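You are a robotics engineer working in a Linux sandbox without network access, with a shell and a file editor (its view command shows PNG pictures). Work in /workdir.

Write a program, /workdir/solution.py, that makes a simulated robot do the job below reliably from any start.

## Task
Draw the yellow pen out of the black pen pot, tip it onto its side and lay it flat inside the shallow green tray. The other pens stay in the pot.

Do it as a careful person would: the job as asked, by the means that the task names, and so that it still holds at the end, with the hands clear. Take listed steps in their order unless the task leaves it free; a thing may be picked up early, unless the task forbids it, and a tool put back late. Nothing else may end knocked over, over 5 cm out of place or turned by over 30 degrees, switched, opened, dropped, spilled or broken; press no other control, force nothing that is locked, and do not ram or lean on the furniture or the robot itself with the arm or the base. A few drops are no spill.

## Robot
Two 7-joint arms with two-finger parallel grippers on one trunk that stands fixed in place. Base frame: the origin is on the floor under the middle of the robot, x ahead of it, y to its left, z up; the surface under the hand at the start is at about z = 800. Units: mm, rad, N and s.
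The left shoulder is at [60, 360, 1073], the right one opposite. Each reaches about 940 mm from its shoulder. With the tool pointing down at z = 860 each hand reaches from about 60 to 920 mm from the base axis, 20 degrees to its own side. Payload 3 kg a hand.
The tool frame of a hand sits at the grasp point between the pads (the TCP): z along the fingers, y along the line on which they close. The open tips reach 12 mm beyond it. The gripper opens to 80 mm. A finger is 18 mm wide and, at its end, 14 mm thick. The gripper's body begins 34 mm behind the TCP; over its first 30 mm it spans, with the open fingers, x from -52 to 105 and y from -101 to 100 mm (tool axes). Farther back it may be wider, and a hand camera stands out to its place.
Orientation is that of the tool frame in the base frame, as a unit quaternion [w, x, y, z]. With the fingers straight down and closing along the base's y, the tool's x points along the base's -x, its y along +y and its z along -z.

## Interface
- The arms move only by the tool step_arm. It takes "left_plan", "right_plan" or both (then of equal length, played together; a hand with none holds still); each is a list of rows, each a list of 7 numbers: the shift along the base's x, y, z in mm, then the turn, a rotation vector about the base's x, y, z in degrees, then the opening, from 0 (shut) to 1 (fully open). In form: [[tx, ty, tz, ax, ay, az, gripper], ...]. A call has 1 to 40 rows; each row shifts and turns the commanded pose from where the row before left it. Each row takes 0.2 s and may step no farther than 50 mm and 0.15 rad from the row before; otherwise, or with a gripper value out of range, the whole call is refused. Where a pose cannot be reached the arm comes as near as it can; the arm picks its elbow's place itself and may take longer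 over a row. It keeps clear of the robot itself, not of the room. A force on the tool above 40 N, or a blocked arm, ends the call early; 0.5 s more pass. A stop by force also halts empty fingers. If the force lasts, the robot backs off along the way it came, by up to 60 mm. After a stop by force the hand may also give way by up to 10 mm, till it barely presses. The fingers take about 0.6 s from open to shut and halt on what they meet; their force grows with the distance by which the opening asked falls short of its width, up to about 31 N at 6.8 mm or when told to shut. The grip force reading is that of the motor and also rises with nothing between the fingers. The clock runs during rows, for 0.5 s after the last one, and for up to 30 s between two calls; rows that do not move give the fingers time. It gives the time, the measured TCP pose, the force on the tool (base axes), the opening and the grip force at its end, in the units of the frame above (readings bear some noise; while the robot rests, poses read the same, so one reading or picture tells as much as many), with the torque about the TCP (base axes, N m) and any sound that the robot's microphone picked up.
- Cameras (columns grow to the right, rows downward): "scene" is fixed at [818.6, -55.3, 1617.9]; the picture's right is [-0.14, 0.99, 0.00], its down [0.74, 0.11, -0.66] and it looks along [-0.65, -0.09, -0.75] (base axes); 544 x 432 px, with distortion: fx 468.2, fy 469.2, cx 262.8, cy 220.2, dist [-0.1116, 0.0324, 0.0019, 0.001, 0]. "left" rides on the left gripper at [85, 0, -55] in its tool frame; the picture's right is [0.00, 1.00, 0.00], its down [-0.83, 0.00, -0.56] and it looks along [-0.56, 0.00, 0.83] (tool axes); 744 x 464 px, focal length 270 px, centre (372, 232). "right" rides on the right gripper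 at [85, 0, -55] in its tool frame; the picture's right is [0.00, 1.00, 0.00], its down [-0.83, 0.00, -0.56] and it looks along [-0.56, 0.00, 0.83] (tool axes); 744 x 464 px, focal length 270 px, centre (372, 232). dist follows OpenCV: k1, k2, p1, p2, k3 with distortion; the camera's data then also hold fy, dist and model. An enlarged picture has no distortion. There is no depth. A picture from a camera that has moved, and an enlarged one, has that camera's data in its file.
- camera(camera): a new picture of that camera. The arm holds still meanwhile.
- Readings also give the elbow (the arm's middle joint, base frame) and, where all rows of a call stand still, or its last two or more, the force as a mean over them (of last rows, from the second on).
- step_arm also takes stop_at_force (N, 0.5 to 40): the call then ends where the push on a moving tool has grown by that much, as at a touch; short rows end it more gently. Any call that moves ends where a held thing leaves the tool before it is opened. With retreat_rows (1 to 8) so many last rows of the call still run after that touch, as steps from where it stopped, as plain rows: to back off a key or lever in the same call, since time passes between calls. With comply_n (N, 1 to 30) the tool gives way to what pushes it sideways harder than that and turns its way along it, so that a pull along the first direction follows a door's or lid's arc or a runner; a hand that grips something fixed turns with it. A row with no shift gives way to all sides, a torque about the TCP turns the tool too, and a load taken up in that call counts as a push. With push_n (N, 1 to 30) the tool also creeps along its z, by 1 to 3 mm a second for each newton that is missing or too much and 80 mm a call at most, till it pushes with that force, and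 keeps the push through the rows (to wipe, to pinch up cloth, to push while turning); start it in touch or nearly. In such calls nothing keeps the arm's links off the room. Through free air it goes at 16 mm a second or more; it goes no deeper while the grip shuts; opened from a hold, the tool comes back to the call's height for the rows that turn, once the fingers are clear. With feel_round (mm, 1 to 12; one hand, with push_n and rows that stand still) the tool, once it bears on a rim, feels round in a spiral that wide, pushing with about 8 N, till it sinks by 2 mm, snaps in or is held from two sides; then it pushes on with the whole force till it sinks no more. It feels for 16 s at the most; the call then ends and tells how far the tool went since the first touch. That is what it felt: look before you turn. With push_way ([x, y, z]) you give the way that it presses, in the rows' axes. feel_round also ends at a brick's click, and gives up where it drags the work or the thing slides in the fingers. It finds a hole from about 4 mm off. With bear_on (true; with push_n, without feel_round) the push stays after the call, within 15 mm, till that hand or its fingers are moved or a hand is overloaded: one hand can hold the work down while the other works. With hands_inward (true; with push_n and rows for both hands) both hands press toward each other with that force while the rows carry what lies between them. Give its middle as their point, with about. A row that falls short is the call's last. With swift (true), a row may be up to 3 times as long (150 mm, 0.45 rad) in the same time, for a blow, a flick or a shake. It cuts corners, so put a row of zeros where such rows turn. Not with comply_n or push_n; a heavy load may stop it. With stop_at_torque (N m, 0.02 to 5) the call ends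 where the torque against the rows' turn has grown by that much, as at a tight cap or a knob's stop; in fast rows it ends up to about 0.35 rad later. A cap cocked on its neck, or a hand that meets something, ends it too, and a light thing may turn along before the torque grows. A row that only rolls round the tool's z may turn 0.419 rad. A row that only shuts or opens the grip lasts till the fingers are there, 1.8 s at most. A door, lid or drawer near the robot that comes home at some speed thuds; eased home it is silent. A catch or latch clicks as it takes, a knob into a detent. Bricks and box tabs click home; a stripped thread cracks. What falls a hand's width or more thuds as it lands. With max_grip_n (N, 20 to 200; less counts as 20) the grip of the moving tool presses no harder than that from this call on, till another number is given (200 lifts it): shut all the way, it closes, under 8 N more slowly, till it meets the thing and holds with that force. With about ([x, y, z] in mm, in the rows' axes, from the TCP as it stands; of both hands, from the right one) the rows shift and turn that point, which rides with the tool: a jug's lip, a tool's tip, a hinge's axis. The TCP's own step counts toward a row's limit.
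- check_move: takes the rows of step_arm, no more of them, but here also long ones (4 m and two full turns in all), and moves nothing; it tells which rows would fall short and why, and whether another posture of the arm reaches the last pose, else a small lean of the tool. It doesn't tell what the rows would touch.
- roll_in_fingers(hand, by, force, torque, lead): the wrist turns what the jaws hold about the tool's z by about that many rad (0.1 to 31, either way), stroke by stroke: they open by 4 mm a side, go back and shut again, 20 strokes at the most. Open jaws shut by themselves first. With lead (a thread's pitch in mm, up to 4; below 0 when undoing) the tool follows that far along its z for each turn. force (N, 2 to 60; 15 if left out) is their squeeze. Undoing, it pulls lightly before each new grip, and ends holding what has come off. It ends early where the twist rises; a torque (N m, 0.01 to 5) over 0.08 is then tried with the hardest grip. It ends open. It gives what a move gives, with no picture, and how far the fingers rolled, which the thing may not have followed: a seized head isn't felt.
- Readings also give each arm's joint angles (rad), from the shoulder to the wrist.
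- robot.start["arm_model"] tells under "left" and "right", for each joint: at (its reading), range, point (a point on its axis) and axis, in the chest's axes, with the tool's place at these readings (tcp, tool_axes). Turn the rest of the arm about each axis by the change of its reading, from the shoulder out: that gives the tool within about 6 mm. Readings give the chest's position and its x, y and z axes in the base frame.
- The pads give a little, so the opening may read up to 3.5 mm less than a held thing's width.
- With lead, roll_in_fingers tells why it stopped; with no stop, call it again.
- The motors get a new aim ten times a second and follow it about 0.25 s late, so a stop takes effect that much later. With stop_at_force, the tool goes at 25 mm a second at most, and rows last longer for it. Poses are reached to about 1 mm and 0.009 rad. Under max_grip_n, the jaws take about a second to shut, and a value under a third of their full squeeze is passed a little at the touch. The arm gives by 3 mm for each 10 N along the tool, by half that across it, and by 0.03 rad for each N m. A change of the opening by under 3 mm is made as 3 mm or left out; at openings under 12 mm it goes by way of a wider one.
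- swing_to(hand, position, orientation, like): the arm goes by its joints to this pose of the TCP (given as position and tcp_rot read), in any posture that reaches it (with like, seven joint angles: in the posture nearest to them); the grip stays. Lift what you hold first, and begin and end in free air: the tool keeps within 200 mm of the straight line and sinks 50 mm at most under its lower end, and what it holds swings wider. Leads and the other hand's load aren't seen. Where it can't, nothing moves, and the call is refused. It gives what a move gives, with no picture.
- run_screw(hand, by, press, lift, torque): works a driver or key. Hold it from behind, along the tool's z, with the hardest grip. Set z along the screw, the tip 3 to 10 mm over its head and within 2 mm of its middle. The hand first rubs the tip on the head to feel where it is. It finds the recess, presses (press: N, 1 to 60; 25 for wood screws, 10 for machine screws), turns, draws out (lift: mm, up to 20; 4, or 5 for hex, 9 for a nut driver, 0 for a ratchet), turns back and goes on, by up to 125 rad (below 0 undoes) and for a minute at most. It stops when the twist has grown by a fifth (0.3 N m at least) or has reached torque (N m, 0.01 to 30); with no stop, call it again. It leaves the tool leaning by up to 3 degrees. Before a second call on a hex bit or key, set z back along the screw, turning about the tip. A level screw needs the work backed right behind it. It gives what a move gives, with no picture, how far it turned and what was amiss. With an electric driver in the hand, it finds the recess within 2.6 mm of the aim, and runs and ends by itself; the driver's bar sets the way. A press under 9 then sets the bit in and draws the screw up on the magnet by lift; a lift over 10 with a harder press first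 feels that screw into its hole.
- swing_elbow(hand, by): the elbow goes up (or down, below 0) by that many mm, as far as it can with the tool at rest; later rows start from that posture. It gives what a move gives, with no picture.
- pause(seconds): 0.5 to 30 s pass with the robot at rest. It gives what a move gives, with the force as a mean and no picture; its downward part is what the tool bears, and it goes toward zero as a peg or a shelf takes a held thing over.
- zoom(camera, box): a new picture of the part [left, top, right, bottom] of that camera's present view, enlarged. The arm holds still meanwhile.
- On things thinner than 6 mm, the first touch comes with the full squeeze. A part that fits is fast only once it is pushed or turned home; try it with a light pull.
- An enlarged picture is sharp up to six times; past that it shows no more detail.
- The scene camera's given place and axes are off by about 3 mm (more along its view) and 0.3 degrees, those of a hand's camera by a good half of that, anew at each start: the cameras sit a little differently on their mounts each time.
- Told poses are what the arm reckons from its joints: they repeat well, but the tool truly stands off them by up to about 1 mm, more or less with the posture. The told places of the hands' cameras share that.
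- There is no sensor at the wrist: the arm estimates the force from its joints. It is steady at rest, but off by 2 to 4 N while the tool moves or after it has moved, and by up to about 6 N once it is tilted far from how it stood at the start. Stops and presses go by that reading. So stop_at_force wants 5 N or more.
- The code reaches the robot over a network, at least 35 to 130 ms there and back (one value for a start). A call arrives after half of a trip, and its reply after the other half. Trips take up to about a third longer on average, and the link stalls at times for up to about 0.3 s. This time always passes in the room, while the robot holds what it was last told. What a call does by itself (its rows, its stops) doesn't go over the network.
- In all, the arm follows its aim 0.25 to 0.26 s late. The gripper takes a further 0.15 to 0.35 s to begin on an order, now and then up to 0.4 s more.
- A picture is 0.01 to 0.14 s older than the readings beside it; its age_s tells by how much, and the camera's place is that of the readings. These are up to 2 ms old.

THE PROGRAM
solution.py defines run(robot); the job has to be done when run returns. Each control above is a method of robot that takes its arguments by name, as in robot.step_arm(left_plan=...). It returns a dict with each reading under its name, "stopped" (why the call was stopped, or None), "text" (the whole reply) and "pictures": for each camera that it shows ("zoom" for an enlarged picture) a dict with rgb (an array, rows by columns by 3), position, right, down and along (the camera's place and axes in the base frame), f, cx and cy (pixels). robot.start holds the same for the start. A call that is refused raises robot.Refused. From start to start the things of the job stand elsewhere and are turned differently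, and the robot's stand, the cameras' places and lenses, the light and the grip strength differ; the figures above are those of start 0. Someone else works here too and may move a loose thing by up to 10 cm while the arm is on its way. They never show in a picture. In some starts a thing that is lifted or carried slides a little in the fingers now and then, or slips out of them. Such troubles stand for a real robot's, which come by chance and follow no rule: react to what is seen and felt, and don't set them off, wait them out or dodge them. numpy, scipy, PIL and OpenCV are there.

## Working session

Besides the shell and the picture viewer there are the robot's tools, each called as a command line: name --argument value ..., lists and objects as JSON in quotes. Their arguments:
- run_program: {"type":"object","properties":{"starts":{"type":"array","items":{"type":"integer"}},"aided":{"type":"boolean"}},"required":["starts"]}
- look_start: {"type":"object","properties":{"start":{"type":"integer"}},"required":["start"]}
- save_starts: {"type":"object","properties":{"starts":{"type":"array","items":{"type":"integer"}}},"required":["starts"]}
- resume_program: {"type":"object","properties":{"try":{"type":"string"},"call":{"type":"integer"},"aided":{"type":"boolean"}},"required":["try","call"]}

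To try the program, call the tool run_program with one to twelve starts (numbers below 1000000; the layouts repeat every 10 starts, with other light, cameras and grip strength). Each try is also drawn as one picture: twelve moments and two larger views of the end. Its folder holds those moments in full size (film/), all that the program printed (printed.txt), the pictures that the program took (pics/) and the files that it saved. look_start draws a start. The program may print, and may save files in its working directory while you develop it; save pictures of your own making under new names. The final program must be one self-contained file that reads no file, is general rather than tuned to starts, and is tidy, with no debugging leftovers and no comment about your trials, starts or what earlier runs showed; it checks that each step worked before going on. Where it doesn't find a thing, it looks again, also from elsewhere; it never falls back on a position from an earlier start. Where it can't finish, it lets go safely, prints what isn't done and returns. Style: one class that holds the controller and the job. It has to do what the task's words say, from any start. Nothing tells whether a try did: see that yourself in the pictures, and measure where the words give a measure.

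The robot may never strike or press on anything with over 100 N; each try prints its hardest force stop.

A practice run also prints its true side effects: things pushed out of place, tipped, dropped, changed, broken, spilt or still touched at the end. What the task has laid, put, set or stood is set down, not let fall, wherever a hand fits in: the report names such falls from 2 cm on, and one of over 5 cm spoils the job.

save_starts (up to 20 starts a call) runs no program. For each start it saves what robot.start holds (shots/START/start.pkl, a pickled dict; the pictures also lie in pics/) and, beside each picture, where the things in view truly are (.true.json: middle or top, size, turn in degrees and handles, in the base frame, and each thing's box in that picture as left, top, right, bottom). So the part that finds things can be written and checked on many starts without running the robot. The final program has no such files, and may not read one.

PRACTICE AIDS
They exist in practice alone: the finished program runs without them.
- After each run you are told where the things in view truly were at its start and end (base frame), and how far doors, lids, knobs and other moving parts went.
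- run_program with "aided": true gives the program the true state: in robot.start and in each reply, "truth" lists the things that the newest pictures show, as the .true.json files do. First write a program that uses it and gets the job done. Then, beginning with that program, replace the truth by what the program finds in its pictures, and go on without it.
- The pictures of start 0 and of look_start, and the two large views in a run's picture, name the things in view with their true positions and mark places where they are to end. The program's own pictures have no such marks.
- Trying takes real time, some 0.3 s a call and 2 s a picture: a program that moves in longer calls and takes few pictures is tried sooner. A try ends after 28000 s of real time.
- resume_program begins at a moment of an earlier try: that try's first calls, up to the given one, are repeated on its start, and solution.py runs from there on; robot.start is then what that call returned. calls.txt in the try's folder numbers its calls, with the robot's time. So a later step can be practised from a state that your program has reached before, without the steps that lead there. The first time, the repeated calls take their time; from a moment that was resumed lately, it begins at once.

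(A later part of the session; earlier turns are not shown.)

View /workdir/pics/lefts.png

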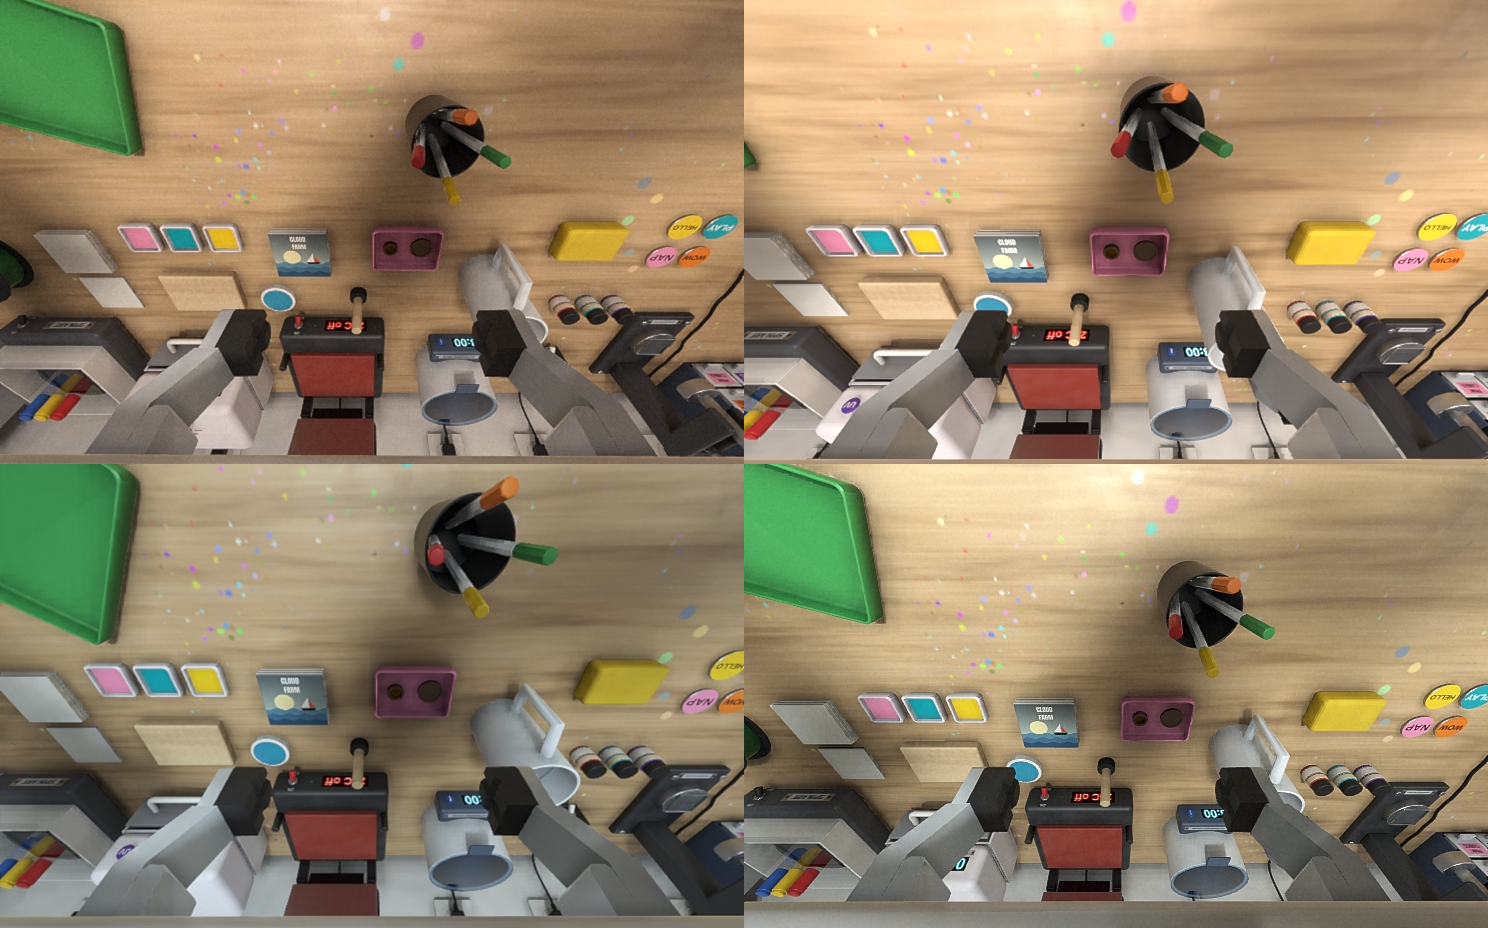

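```bash
cd /workdir; cat > solution.py <<'E'
import numpy as np, pickle
from scipy.spatial.transform import Rotation as Rot

def frame(az, tilt):
    """tool leaning so that it points toward azimuth az, tilt from straight down, camera behind/below"""
    a,t=np.radians(az),np.radians(tilt)
    n=np.array([np.cos(a),np.sin(a),0]);u=np.array([0,0,1.])
    z=n*np.sin(t)-u*np.cos(t); x=-n*np.cos(t)-u*np.sin(t)
    return np.column_stack([x,np.cross(z,x),z])

def run(robot):
    st={'r':robot.start}
    def pose(h):
        r=st['r'];q=r[h+'_tcp_rot']
        return np.array(r[h+'_position']),Rot.from_quat([*q[1:],q[0]]).as_matrix()
    def move(h,p,R,g=1):
        p0,R0=pose(h)
        d=np.array(p)-p0;w=Rot.from_matrix(R@R0.T).as_rotvec()
        n=int(max(1,np.ceil(np.linalg.norm(d)/40),np.ceil(np.linalg.norm(w)/.13)))
        rows=[[*(d/n),*np.degrees(w/n),g]]*n
        c=robot.check_move(**{h+'_plan':rows}); print('CHECK',{k:v for k,v in c.items()})
        st['r']=robot.step_arm(**{h+'_plan':rows})
        print(st['r']['text'],list(st['r'].keys()),list(st['r'].get('pictures',{})))
    out={}
    def snap(name,cam,box=None):
        r=robot.camera(camera=cam) if box is None else robot.zoom(camera=cam,box=box)
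        out[name]=r
        print(name,r['text'][:400],{k:{a:(b.shape if a=='rgb' else b) for a,b in p.items()} for k,p in r['pictures'].items()})
    snap('z0','left',[380,80,540,220])
    move('left',[450,200,1080],frame(0,0),0.35)
    move('right',[450,-150,1150],frame(90,56))
    snap('side','right')
    snap('sidez','right',[222,82,522,382])
    move('left',[450,200,1080],frame(-90,0),0.35)
    snap('front','right',[222,82,522,382])
    snap('own','left')
    move('left',[400,330,1100],frame(0,0),1)
    move('right',[440,-60,1000],frame(100,40))
    snap('pot','right')
    snap('potz','right',[272,60,472,260])
    pickle.dump(out,open('out.pkl','wb'))
E
```

```text
(no output)
```

run_program --starts '[0]' --aided true

```text
start 0: the program ran to its end; ended at 15 s after 17 calls; force stops 0; side effects: none; picture: runs/002_start0/film.png
truly, at the start (base frame, mm): gel pen middle [425.0, 120.0, 871.0], turned 0.0 degrees; key tray middle [339.0, -332.0, 812.0], turned -107.0 degrees; gel pen middle [400.0, 95.0, 871.0], turned -90.0 degrees; gel pen middle [375.0, 120.0, 871.0], turned 180.0 degrees; gel pen middle [400.0, 146.0, 871.0], turned 90.0 degrees; pen pot middle [400.0, 120.0, 843.0], turned 90.0 degrees; ring middle [590.0, 75.0, 808.0], turned 90.0 degrees; jewellery dish middle [590.0, 100.0, 809.0], turned 90.0 degrees; medal middle [590.0, 125.0, 806.0], turned 90.0 degrees; resin mould middle [570.0, -320.0, 807.0], turned 90.0 degrees; transfer coaster middle [600.0, -70.0, 815.0], turned 90.0 degrees; art board middle [600.0, -440.0, 812.0], turned 90.0 degrees; transfer coaster middle [600.0, -70.0, 809.0], turned 90.0 degrees; art board middle [600.0, -440.0, 807.0], turned 90.0 degrees; transfer coaster middle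 [600.0, -70.0, 803.0], turned 90.0 degrees; art board middle [600.0, -440.0, 802.0], turned 90.0 degrees
truly, at the end (base frame, mm): gel pen middle [425.0, 120.0, 871.0], turned 0.0 degrees; key tray middle [339.0, -332.0, 812.0], turned -107.0 degrees; gel pen middle [400.0, 95.0, 871.0], turned -90.0 degrees; gel pen middle [375.0, 120.0, 871.0], turned 180.0 degrees; transfer coaster middle [600.0, -70.0, 815.0], turned 90.0 degrees; gel pen middle [400.0, 146.0, 871.0], turned 90.0 degrees; pen pot middle [400.0, 120.0, 843.0], turned 90.0 degrees; transfer coaster middle [600.0, -70.0, 809.0], turned 90.0 degrees; transfer coaster middle [600.0, -70.0, 803.0], turned 90.0 degrees; resin mould middle [570.0, -190.0, 807.0], turned 90.0 degrees; ring middle [590.0, 75.0, 808.0], turned 90.0 degrees; jewellery dish middle [590.0, 100.0, 809.0], turned 90.0 degrees; resin mould middle [570.0, -255.0, 807.0], turned 90.0 degrees; medal middle [590.0, 125.0, 806.0], turned 90.0 degrees; foam dauber middle [700.0, 20.0, 842.0], turned 90.0 degrees; sponge middle [570.0, 380.0, 815.0]
': 'transfer coaster', 'centre': [600.0, -70.0, 809.0], 'size': [90.0, 90.0, 6.0], 'yaw': 90.0, 'tilt': 0, 'foot_top_z': [806.0, 812.0]}, {'name': 'transfer coaster', 'centre': [600.0, -70.0, 803.0], 'size': [90.0, 90.0, 6.0], 'yaw': 90.0, 'tilt': 0, 'foot_top_z': [800.0, 806.0]}, {'name': 'badge blank', 'centre': [550.0, 530.0, 802.0], 'size': [44.0, 44.0, 5.0], 'yaw': -90.0, 'tilt': 0, 'foot_top_z': [800.0, 805.0]}, {'name': 'resin mould', 'centre': [570.0, -320.0, 807.0], 'size': [50.0, 50.0, 14.0], 'yaw': 90.0, 'tilt': 0, 'foot_top_z': [800.0, 814.0]}, {'name': 'medal', 'centre': [590.0, 125.0, 806.0], 'size': [36.0, 34.0, 5.0], 'yaw': 90.0, 'tilt': 0, 'foot_top_z': [804.0, 809.0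]}], 'pictures': {}}
t: 14.2
left_position: [400.3, 329.5, 1101.0]
left_tcp_rot: [0.0, -0.004, 1.0, -0.003]
left_ft_force: [0.4, -0.9, 0.1]
left_ft_torque: [0.06, -0.18, -0.02]
left_width: 80.0
left_grasp_force: 0.0
left_joint angles: [0.213, -0.682, -0.112, 2.621, -0.068, 1.201, 0.159]
left_elbow: [-70.8, 398.0, 1369.9]
right_position: [440.7, -59.7, 999.8]
right_tcp_rot: [-0.22, 0.719, -0.606, -0.261]
right_ft_force: [1.3, 1.1, 0.9]
right_ft_torque: [0.01, -0.03, 0.02]
right_width: 80.0
right_grasp_force: 0.2
right_joint angles: [1.143, -0.169, -0.613, 2.513, 0.911, 0.721, -1.909]
right_elbow: [109.0, -367.0, 1396.2]
right joints allow a turn about the tool's z of: [4.014, -1.745]
chest position: [-0.1, -0.1, 1073.0]
chest axes: [[1.0, 0.0, 0.0], [0.0, 1.0, 0.0002], [0.0, -0.0002, 1.0]] ['stopped', 'text', 't', 'left_position', 'left_tcp_rot', 'left_ft_force', 'left_ft_torque', 'left_width', 'left_grasp_force', 'left_joint angles', 'left_elbow', 'right_position', 'right_tcp_rot', 'right_ft_force', 'right_ft_torque', 'right_width', 'right_grasp_force', 'right_joint angles', 'right_elbow', "right joints allow a turn about the tool's z of", 'chest position', 'chest axes', 'truth', 'pictures'] []
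pot taken {'right': {'position': array([ 457.6, -158.1,  987.3]), 'right': array([-0.9848, -0.1734,  0.0025]), 'down': array([-0.0451,  0.2695,  0.962 ]), 'along': array([-0.1675,  0.9472, -0.2732]), 'f': 269.6, 'cx': 372.0, 'cy': 232.0, 'age_s': 0.039, 'rgb': (464, 744, 3)}}
potz 2.32 times; it has an f, cx and cy of its own {'zoom': {'position': array([ 457.6, -158.4,  987.3]), 'right': array([-0.9849, -0.1731,  0.0028]), 'down': array([-0.0447,  0.2696,  0.962 ]), 'along': array([-0.1673,  0.9473, -0.2732]), 'f': 625.5, 'cx': 372.0, 'cy': 399.0, 'age_s': 0.027, 'rgb': (464, 744, 3)}}
```

```bash
cd /workdir; ls runs/002_start0 runs/002_start0/pics; cat runs/002_start0/calls.txt | cut -c1-150; grep -n CHECK runs/002_start0/printed.txt | cut -c1-300; python3 -c "
from PIL import Image
import pickle
o=pickle.load(open('runs/002_start0/out.pkl','rb'))
W=Image.new('RGB',(744*2,464*3))
for j,k in enumerate(['z0','sidez','front','own','pot','potz']):
    p=list(o[k]['pictures'].values())[0]
    print(k,list(o[k].keys()),p['rgb'].shape,p['f'],p['cx'],p['cy'])
    W.paste(Image.fromarray(p['rgb']),(744*(j%2),464*(j//2)))
W.save(f'pics/m.png')
"
```

```text
runs/002_start0:
calls.txt
film
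film.png
out.pkl
pics
printed.txt
solution.py

runs/002_start0/pics:
000_left.json
000_left.png
000_right.json
000_right.png
000_scene.json
000_scene.png
001_zoom.json
001_zoom.png
007_right.json
007_right.png
008_zoom.json
008_zoom.png
011_zoom.json
011_zoom.png
012_left.json
012_left.png
018_right.json
018_right.png
019_zoom.json
019_zoom.png
1 0.1 s zoom
2 0.2 s check_move
3 1.8 s step_arm
4 1.9 s check_move
5 5.4 s step_arm
6 5.5 s camera
7 5.6 s zoom
8 5.7 s check_move
9 8.9 s step_arm
10 9.0 s zoom
11 9.2 s camera
12 9.3 s check_move
13 12.5 s step_arm
14 12.6 s check_move
15 14.2 s step_arm
16 14.3 s camera
17 14.5 s zoom
2:CHECK {'stopped': None, 'text': 'every row is in reach', 'every row is in reach': '', 'truth': [{'name': 'gel pen', 'centre': [425.0, 120.0, 871.0], 'size': [11.0, 11.0, 135.0], 'yaw': 0.0, 'tilt': 9, 'foot_top_z': [804.0, 939.0]}, {'name': 'key tray', 'centre': [339.0, -332.0, 812.0], 'size': [20
23:CHECK {'stopped': None, 'text': 'every row is in reach', 'every row is in reach': '', 'truth': [{'name': 'gel pen', 'centre': [425.0, 120.0, 871.0], 'size': [11.0, 11.0, 135.0], 'yaw': 0.0, 'tilt': 9, 'foot_top_z': [804.0, 939.0]}, {'name': 'key tray', 'centre': [339.0, -332.0, 812.0], 'size': [2
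46:CHECK {'stopped': None, 'text': 'every row is in reach', 'every row is in reach': '', 'truth': [{'name': 'gel pen', 'centre': [425.0, 120.0, 871.0], 'size': [11.0, 11.0, 135.0], 'yaw': 0.0, 'tilt': 9, 'foot_top_z': [804.0, 939.0]}, {'name': 'key tray', 'centre': [339.0, -332.0, 812.0], 'size': [2
69:CHECK {'stopped': None, 'text': 'every row is in reach', 'every row is in reach': '', 'truth': [{'name': 'gel pen', 'centre': [425.0, 120.0, 871.0], 'size': [11.0, 11.0, 135.0], 'yaw': 0.0, 'tilt': 9, 'foot_top_z': [804.0, 939.0]}, {'name': 'key tray', 'centre': [339.0, -332.0, 812.0], 'size': [2
90:CHECK {'stopped': None, 'text': 'every row is in reach', 'every row is in reach': '', 'truth': [{'name': 'gel pen', 'centre': [425.0, 120.0, 871.0], 'size': [11.0, 11.0, 135.0], 'yaw': 0.0, 'tilt': 9, 'foot_top_z': [804.0, 939.0]}, {'name': 'key tray', 'centre': [339.0, -332.0, 812.0], 'size': [2
z0 ['stopped', 'text', '3.31 times; it has an f, cx and cy of its own', 'truth', 'pictures'] (464, 744, 3) 893.5 80.3 503.8
sidez ['stopped', 'text', '1.55 times; it has an f, cx and cy of its own', 'truth', 'pictures'] (464, 744, 3) 417.0 372.0 232.0
front ['stopped', 'text', '1.55 times; it has an f, cx and cy of its own', 'truth', 'pictures'] (464, 744, 3) 417.0 372.0 232.0
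own ['stopped', 'text', 'taken', 'truth', 'pictures'] (464, 744, 3) 269.6 372.0 232.0
pot ['stopped', 'text', 'taken', 'truth', 'pictures'] (464, 744, 3) 269.6 372.0 232.0
potz ['stopped', 'text', '2.32 times; it has an f, cx and cy of its own', 'truth', 'pictures'] (464, 744, 3) 625.5 372.0 399.0
```

View /workdir/pics/m.png

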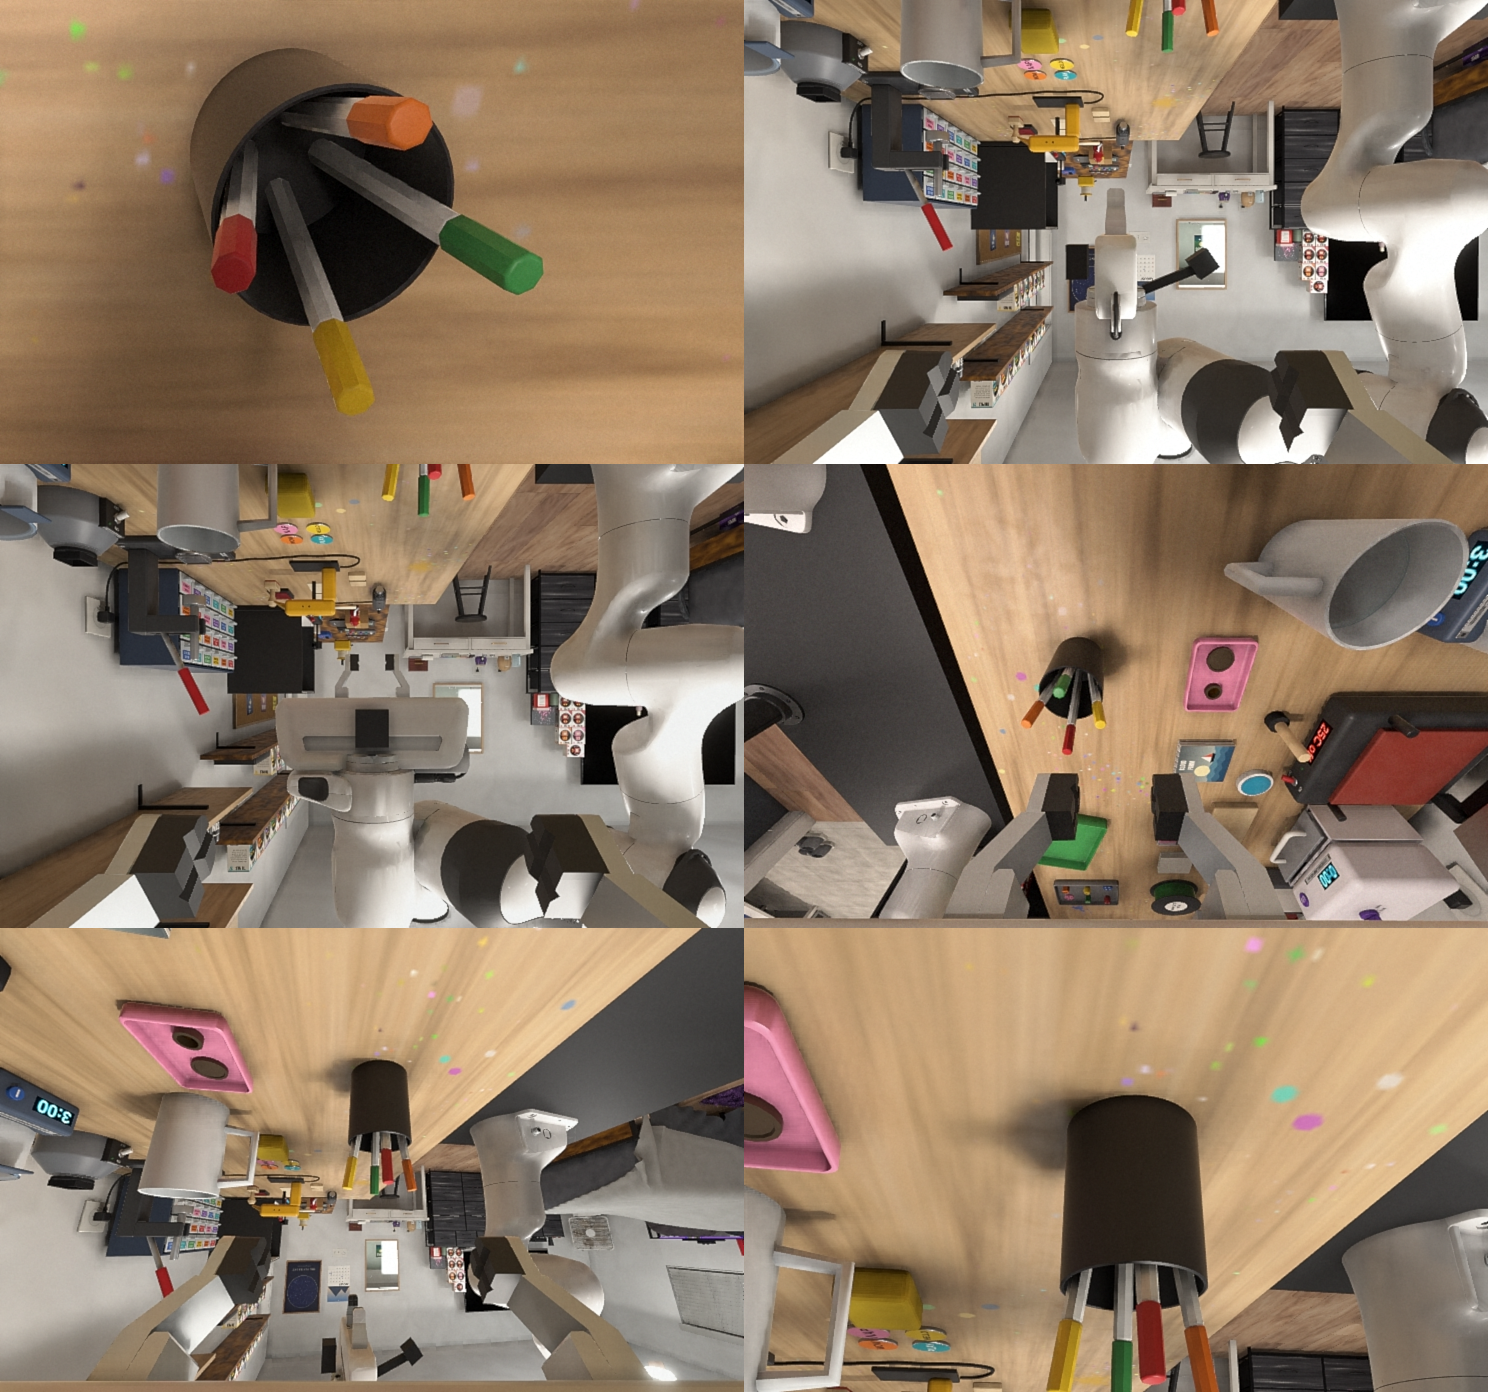

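```bash
cd /workdir; cat > meas.py <<'E'
import pickle,numpy as np,cv2
from scipy.spatial.transform import Rotation as Rot
o=pickle.load(open('runs/002_start0/out.pkl','rb'))
def rect(p,org,ex,ey,W,H,s):
    a,b=np.meshgrid(np.arange(W)/s,np.arange(H)/s)
    P=org+a[...,None]*ex+b[...,None]*ey-p['position']
    z=P@p['along'];u=p['f']*(P@p['right'])/z+p['cx'];v=p['f']*(P@p['down'])/z+p['cy']
    return cv2.remap(p['rgb'],u.astype('f4'),v.astype('f4'),cv2.INTER_CUBIC)
p=o['sidez']['pictures']['zoom']
im=rect(p,np.array([450-120,200,1080+130.]),np.array([1,0,0.]),np.array([0,0,-1.]),800,640,4)
for k in range(0,200,10):
    cv2.line(im,(k*4,0),(k*4,640),(0,255,0) if k==120 else (255,0,0),1) if k%20==0 else 0
for k in range(10,160,20): cv2.line(im,(0,k*4),(800,k*4),(0,255,0) if k==130 else (255,0,0),1)
p=o['front']['pictures']['zoom']
im2=rect(p,np.array([450-120,190,1080+130.]),np.array([1,0,0.]),np.array([0,0,-1.]),800,640,4)
for k in range(0,200,20): cv2.line(im2,(k*4,0),(k*4,640),(0,255,0) if k==120 else (255,0,0),1)
for k in range(10,160,20): cv2.line(im2,(0,k*4),(800,k*4),(0,255,0) if k==130 else (255,0,0),1)
cv2.imwrite('pics/m.png',np.hstack([im,im2])[...,::-1])
E
python3 meas.py
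```

```text
(no output)
```

View /workdir/pics/m.png

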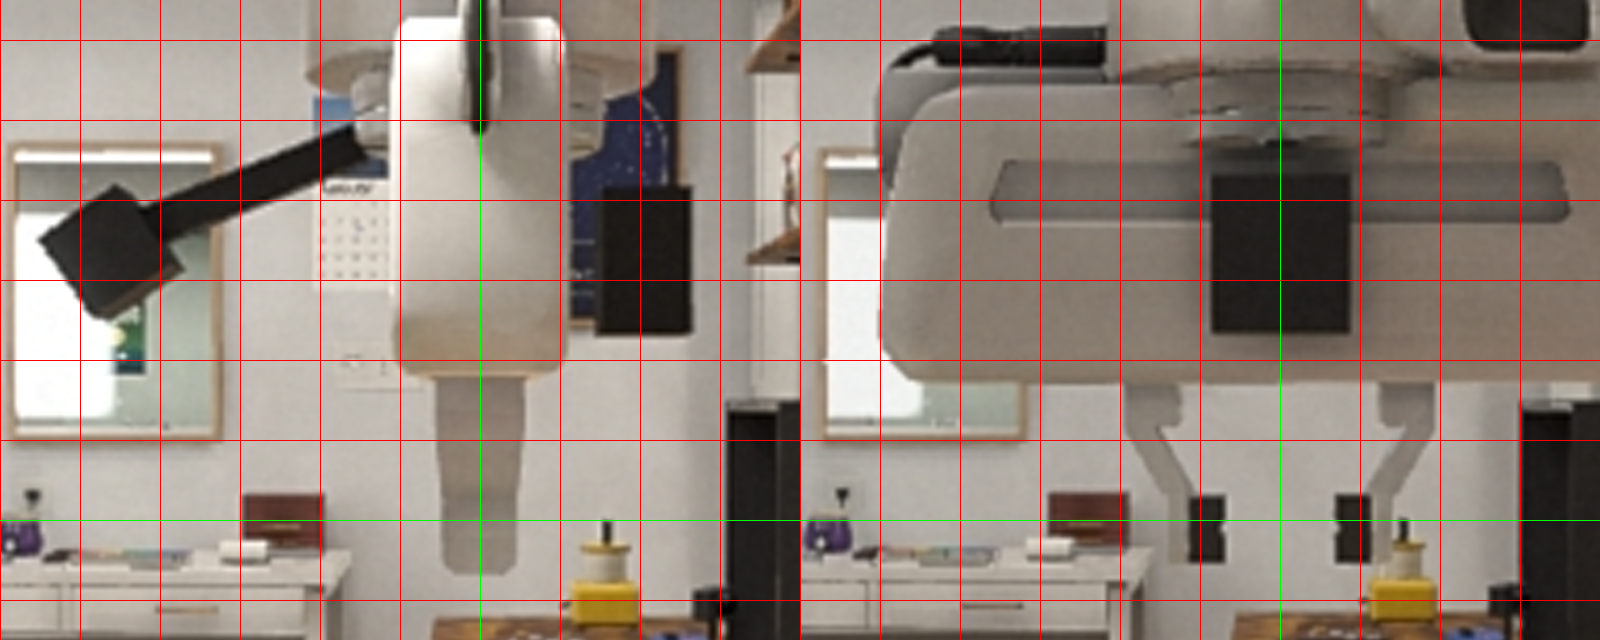

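```bash
cd /workdir; cat > solution.py <<'E'
import numpy as np, pickle
from scipy.spatial.transform import Rotation as Rot
UP=np.array([0,0,1.])
def unit(v): return np.asarray(v,float)/np.linalg.norm(v)
def heading(a): a=np.radians(a); return np.array([np.cos(a),np.sin(a),0])
def tool(u,n,alpha):
    n=unit(n-u*(n@u)); a=np.radians(alpha)
    z=n*np.sin(a)-u*np.cos(a); x=-n*np.cos(a)-u*np.sin(a)
    return np.column_stack([x,np.cross(z,x),z])
def frame(az,tilt): return tool(UP,heading(az),tilt)

def run(robot):
    st={'r':robot.start}; log=[]
    def pose(h):
        r=st['r'];q=r[h+'_tcp_rot']
        return np.array(r[h+'_position']),Rot.from_quat([*q[1:],q[0]]).as_matrix()
    def move(h,p,R,g=1,step=35,**kw):
        p0,R0=pose(h)
        d=np.array(p)-p0;w=Rot.from_matrix(R@R0.T).as_rotvec()
        n=int(max(1,np.ceil(np.linalg.norm(d)/step),np.ceil(np.linalg.norm(w)/.13)))
        rows=[[*(d/n),*np.degrees(w/n),g]]*n
        c=robot.check_move(**{h+'_plan':rows})
        if 'every row' not in c['text']: print('CHECK',c['text'])
        r=st['r']=robot.step_arm(**{h+'_plan':rows},**kw)
        p1,R1=pose(h)
        print(h[0],r['t'],p1,'err',np.round(p1-p,1),round(np.degrees(Rot.from_matrix(R1@R.T).magnitude()),1),'w',r[h+'_width'],'F',r[h+'_ft_force'],'q',np.round(r[h+'_joint angles'],1),r['stopped'] or '',[l for l in r['text'].split('\n') if 'sound' in l or 'hear' in l])
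    def snap(name,cam,at=None,half=60):
        r=robot.camera(camera=cam); p=r['pictures'][cam]
        log.append((name,cam,p,r['truth']))
        if at is not None:
            d=at-p['position'];z=d@p['along'];u=p['f']*(d@p['right'])/z+p['cx'];v=p['f']*(d@p['down'])/z+p['cy'];s=p['f']*half/z
            H,W=p['rgb'].shape[:2]
            try:
                r2=robot.zoom(camera=cam,box=[int(max(0,u-s)),int(max(0,v-s)),int(min(W,u+s)),int(min(H,v+s))])
                log.append((name+'z',cam,r2['pictures']['zoom'],r['truth']))
            except robot.Refused as e: print('ref',e)
        print('  ',name,[(t['name'][:3],t['centre'],t['yaw'],t['tilt']) for t in r['truth'] if t['name'] in('key tray','pen pot')]+[(t['centre'],t['yaw'],t['tilt']) for t in r['truth'] if t['name']=='gel pen'][:1])
        return r['truth']
    def things(name,truth): return [t for t in truth if t['name']==name]
    def pen(truth):
        t=things('gel pen',truth)[0];tl=np.radians(t['tilt']+.3)
        u=heading(t['yaw'])*np.sin(tl)+UP*np.cos(tl)
        return np.array(t['centre'])+u*(67.5-17),u
    try:
        c,u=pen(robot.start['truth'])
        move('left',[320,450,1130],frame(-55,12))
        move('right',[330,-110,1170],frame(0,0))
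        snap('s_left','left',c,70); snap('s_scene','scene',c,70)
        T=snap('s_right','right',c,70); tray=things('key tray',T)[0]
        for k in range(3):
            c,u=pen(T)
            R=tool(u,heading(135),60); g=c-u*3-R[:,2]*4
            Rp=frame(100,20)
            move('right',c-Rp[:,2]*110,Rp,.45)
            snap('peek','right',c,70)
            move('right',g-R[:,2]*45+UP*30,R,.45)
            snap('p_left','left',c,70)
            T=snap('pre','right',c,60)
            if np.linalg.norm(pen(T)[0]-c)<3: break
        move('right',g,R,.45,step=15)
        snap('at','right')
        r=st['r']=robot.step_arm(right_plan=[[0,0,0,0,0,0,0]]*2);print('shut',r['right_width'],r['right_grasp_force'])
        snap('held','right')
        move('right',g+u*110,R,0,step=15)
        snap('lifted','right');snap('l_left','left',g+u*70,90)
        for k in range(3):
            yaw=(tray['yaw']+20)%180-20
            h=heading(yaw); u2=unit(h+UP*.05); R2=tool(u2,-UP,60)
            p=np.array([*tray['centre'][:2],818.])+h*47
            move('right',p+UP*150,R2,0,step=25)
            T=snap('hover','right');snap('h_left','left',p+UP*150-h*47,100);snap('h_scene','scene',p+UP*150-h*47,100)
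            t2=things('key tray',T)[0]
            if t2['centre']==tray['centre']:break
            tray=t2
        move('right',p+UP*45,R2,0,step=20); snap('low','right')
        move('right',p+UP*8,R2,0,step=10,stop_at_force=8)
        move('right',p-UP*6,R2,0,step=1,stop_at_force=6)
        snap('down','right')
        p=pose('right')[0]
        move('right',p+UP*2,R2,0)
        r=st['r']=robot.step_arm(right_plan=[[0,0,0,0,0,0,.35]]*2)
        move('right',p+UP*150,R2,.35)
        snap('end','right',p-h*47,110)
    finally:
        pickle.dump(log,open('log.pkl','wb'))
E
```

```text
(no output)
```

run_program --starts '[0]' --aided true

```text
start 0: the program ran to its end; ended at 35 s after 52 calls; force stops 0; side effects: none; picture: runs/003_start0/film.png
truly, at the start (base frame, mm): gel pen middle [425.0, 120.0, 871.0], turned 0.0 degrees; key tray middle [339.0, -332.0, 812.0], turned -107.0 degrees; gel pen middle [400.0, 95.0, 871.0], turned -90.0 degrees; gel pen middle [375.0, 120.0, 871.0], turned 180.0 degrees; gel pen middle [400.0, 146.0, 871.0], turned 90.0 degrees; pen pot middle [400.0, 120.0, 843.0], turned 90.0 degrees; ring middle [590.0, 75.0, 808.0], turned 90.0 degrees; jewellery dish middle [590.0, 100.0, 809.0], turned 90.0 degrees; medal middle [590.0, 125.0, 806.0], turned 90.0 degrees; resin mould middle [570.0, -320.0, 807.0], turned 90.0 degrees; transfer coaster middle [600.0, -70.0, 815.0], turned 90.0 degrees; art board middle [600.0, -440.0, 812.0], turned 90.0 degrees; transfer coaster middle [600.0, -70.0, 809.0], turned 90.0 degrees; art board middle [600.0, -440.0, 807.0], turned 90.0 degrees; transfer coaster middle [600.0, -70.0, 803.0], turned 90.0 degrees; art board middle [600.0, -440.0, 802.0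], turned 90.0 degrees
truly, at the end (base frame, mm): gel pen middle [339.0, -333.0, 809.0], turned -17.0 degrees; key tray middle [339.0, -332.0, 812.0], turned -107.0 degrees; resin mould middle [570.0, -255.0, 807.0], turned 90.0 degrees; resin mould middle [570.0, -320.0, 807.0], turned 90.0 degrees; resin mould middle [570.0, -190.0, 807.0], turned 90.0 degrees; art board middle [600.0, -440.0, 812.0], turned 90.0 degrees; art board middle [600.0, -440.0, 807.0], turned 90.0 degrees; art board middle [600.0, -440.0, 802.0], turned 90.0 degrees; wooden bead middle [372.0, -588.0, 813.0], turned 90.0 degrees; letter cube middle [312.0, -586.0, 812.0], turned 106.0 degrees; coat button middle [429.0, -588.0, 806.0], turned 11.0 degrees; transfer coaster middle [600.0, -70.0, 815.0], turned 90.0 degrees; transfer coaster middle [600.0, -70.0, 809.0], turned 90.0 degrees; transfer coaster middle [600.0, -70.0, 803.0], turned 90.0 degrees; sorting tray middle [370.0, -620.0, 808.0], turned 90.0 degrees; wooden plaque middle [690.0, -260.0, 809.0], turned 90.0 degrees
  0.5  0.4  1.8  0.9  1.4 -2.2]  []
   p_left [('key', [339.0, -332.0, 812.0], -107.0, 0), ('pen', [400.0, 120.0, 843.0], 90.0, 0), ([425.0, 120.0, 871.0], 0.0, 9)]
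   pre [('key', [339.0, -332.0, 812.0], -107.0, 0), ('pen', [400.0, 120.0, 843.0], 90.0, 0), ([425.0, 120.0, 871.0], 0.0, 9)]
r 14.7 [435.6 117.2 918.7] err [ 0.2 -0.3 -0.8] 0.3 w 36.0 F [3.4, 1.0, 2.9] q [ 0.3  0.6  0.4  1.8  1.   1.3 -2.2]  []
   at [('key', [339.0, -332.0, 812.0], -107.0, 0), ('pen', [400.0, 120.0, 843.0], 90.0, 0), ([425.0, 120.0, 871.0], 0.0, 9)]
shut 10.2 30.8
   held [('key', [339.0, -332.0, 812.0], -107.0, 0), ('pen', [400.0, 120.0, 843.0], 90.0, 0), ([425.0, 120.0, 871.0], 0.0, 9)]
r 18.7 [ 452.6  117.1 1028.4] err [-0.6 -0.4  0.4] 0.4 w 10.2 F [1.1, 1.0, 4.5] q [ 0.2  0.5  0.4  1.8  1.   1.4 -2.1]  []
   lifted [('key', [339.0, -332.0, 812.0], -107.0, 0), ('pen', [401.0, 120.0, 843.0], 90.0, 0), ([442.0, 120.0, 981.0], 0.0, 9)]
   l_left [('key', [339.0, -332.0, 812.0], -107.0, 0), ('pen', [401.0, 120.0, 843.0], 90.0, 0), ([442.0, 120.0, 981.0], 0.0, 9)]
r 23.2 [ 352.6 -286.9  966.9] err [-0.1  0.2 -1.1] 0.7 w 10.2 F [0.6, 1.5, 2.7] q [-0.  -0.5  0.5  2.8 -0.2  1.1 -0.8]  []
   hover [('key', [339.0, -332.0, 812.0], -107.0, 0), ([339.0, -333.0, 960.0], -19.0, 88)]
   h_left [('key', [339.0, -332.0, 812.0], -107.0, 0), ([339.0, -333.0, 960.0], -19.0, 88)]
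   h_scene [('key', [339.0, -332.0, 812.0], -107.0, 0), ([339.0, -333.0, 960.0], -19.0, 88)]
r 25.7 [ 352.4 -286.9  863.4] err [-0.3  0.2  0.4] 0.5 w 10.2 F [1.5, 1.0, 1.0] q [-0.1 -0.1  0.6  2.8 -0.4  0.8 -0.5]  []
   low [('key', [339.0, -332.0, 812.0], -107.0, 0), ([339.0, -332.0, 856.0], -20.0, 87)]
r 28.1 [ 353.2 -286.6  825.7] err [ 0.5  0.5 -0.3] 0.3 w 10.2 F [0.9, 0.6, 2.8] q [-0.2  0.   0.5  2.8 -0.6  0.7 -0.4]  []
r 30.7 [ 352.9 -286.9  819.1] err [0.2 0.2 7.1] 0.3 w 10.2 F [1.1, 1.3, 3.9] q [-0.2  0.1  0.5  2.8 -0.6  0.7 -0.3] stopped in row 10 (right hand): the force on the tool changed by as much as was asked; the commanded pose now lies on the row's line, as far along as the tool got []
   down [('key', [339.0, -332.0, 812.0], -107.0, 0), ([339.0, -333.0, 812.0], -19.0, 88)]
r 31.8 [ 353.1 -287.   820.7] err [ 0.2 -0.1 -0.4] 0.3 w 10.2 F [1.0, 1.3, 3.9] q [-0.2  0.1  0.5  2.8 -0.6  0.7 -0.3]  []
r 35.1 [ 351.6 -287.1  970.3] err [-1.3 -0.2  1.2] 0.3 w 28.2 F [2.3, 1.1, 2.4] q [-0.  -0.5  0.5  2.8 -0.2  1.1 -0.8]  []
   end [('key', [339.0, -332.0, 812.0], -107.0, 0), ([339.0, -333.0, 809.0], -17.0, 90)]
```

View /workdir/runs/003_start0/film.png

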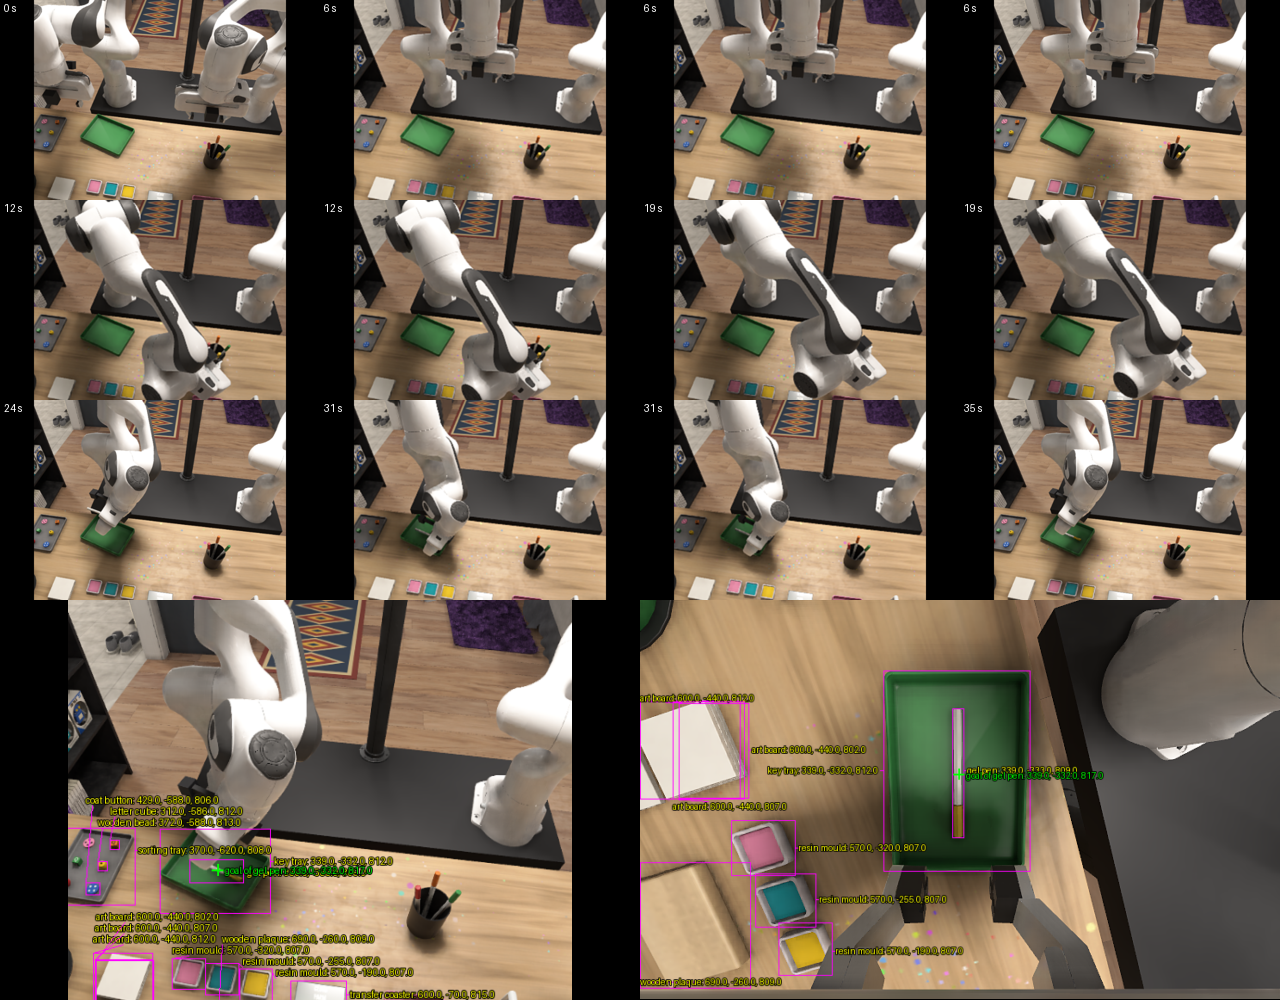

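```bash
cd /workdir; cat > mont.py <<'E'
import sys,pickle,cv2,numpy as np
log=pickle.load(open(sys.argv[1]+'/log.pkl','rb'))
names=sys.argv[2].split(',')
ims=[]
for n,cam,p,t in log:
    if n in names:
        im=cv2.resize(p['rgb'],(496,310),interpolation=cv2.INTER_AREA); cv2.putText(im,n,(5,20),0,.7,(255,0,255),2); ims.append(im)
while len(ims)%3: ims.append(ims[0]*0)
cv2.imwrite('pics/m.png',np.vstack([np.hstack(ims[i:i+3]) for i in range(0,len(ims),3)])[...,::-1])
E
python3 mont.py runs/003_start0 s_left,s_right,peekz,pre,prez,at,lifted,hover,low,down,h_leftz,endz
```

```text
(no output)
```

View /workdir/pics/m.png

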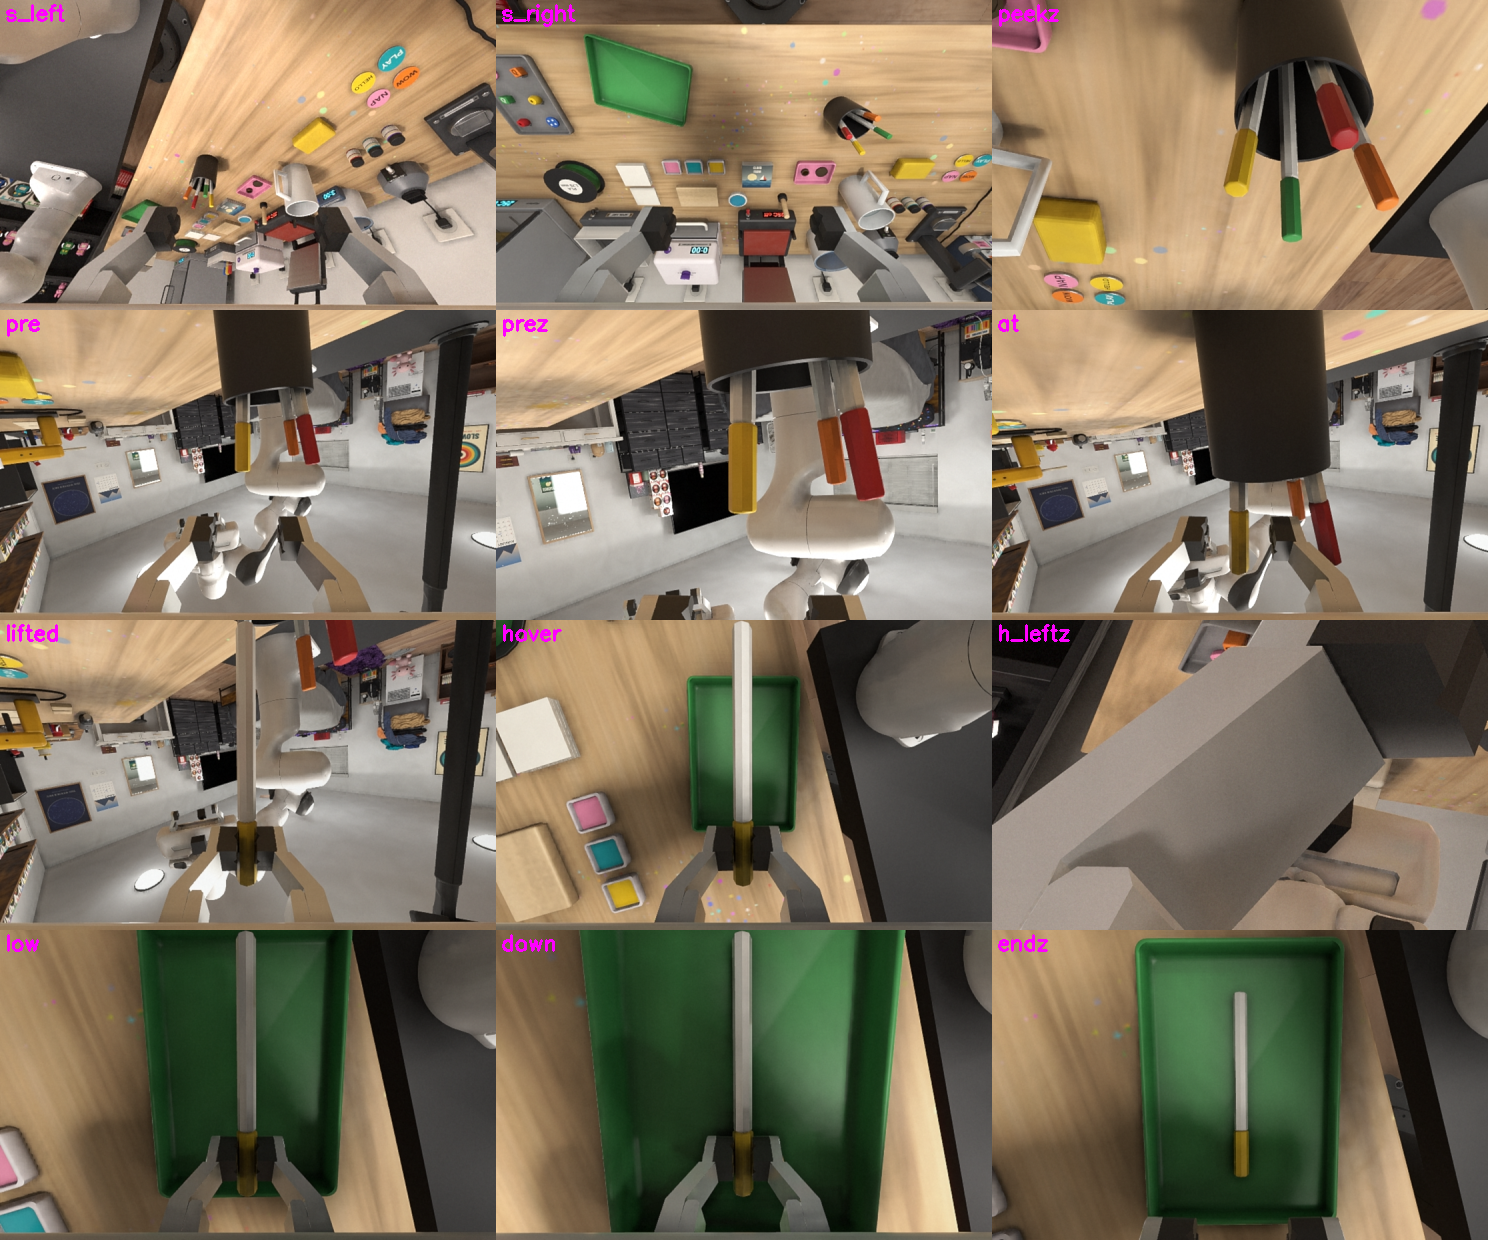

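```bash
cd /workdir; sed -i "s/move('left',\[320,450,1130\],frame(-55,12))/move('left',[340,450,1170],frame(-70,27))/" solution.py
python3 - <<'E'
s=open('/workdir/solution.py').read()
s=s.replace("def run(robot):\n","def run(robot):\n    f=open('trace.txt','w')\n    def print(*a): f.write(' '.join(str(x) for x in a)+'\\n'); f.flush()\n")
open('/workdir/solution.py','w').write(s)
E
```

```text
(no output)
```

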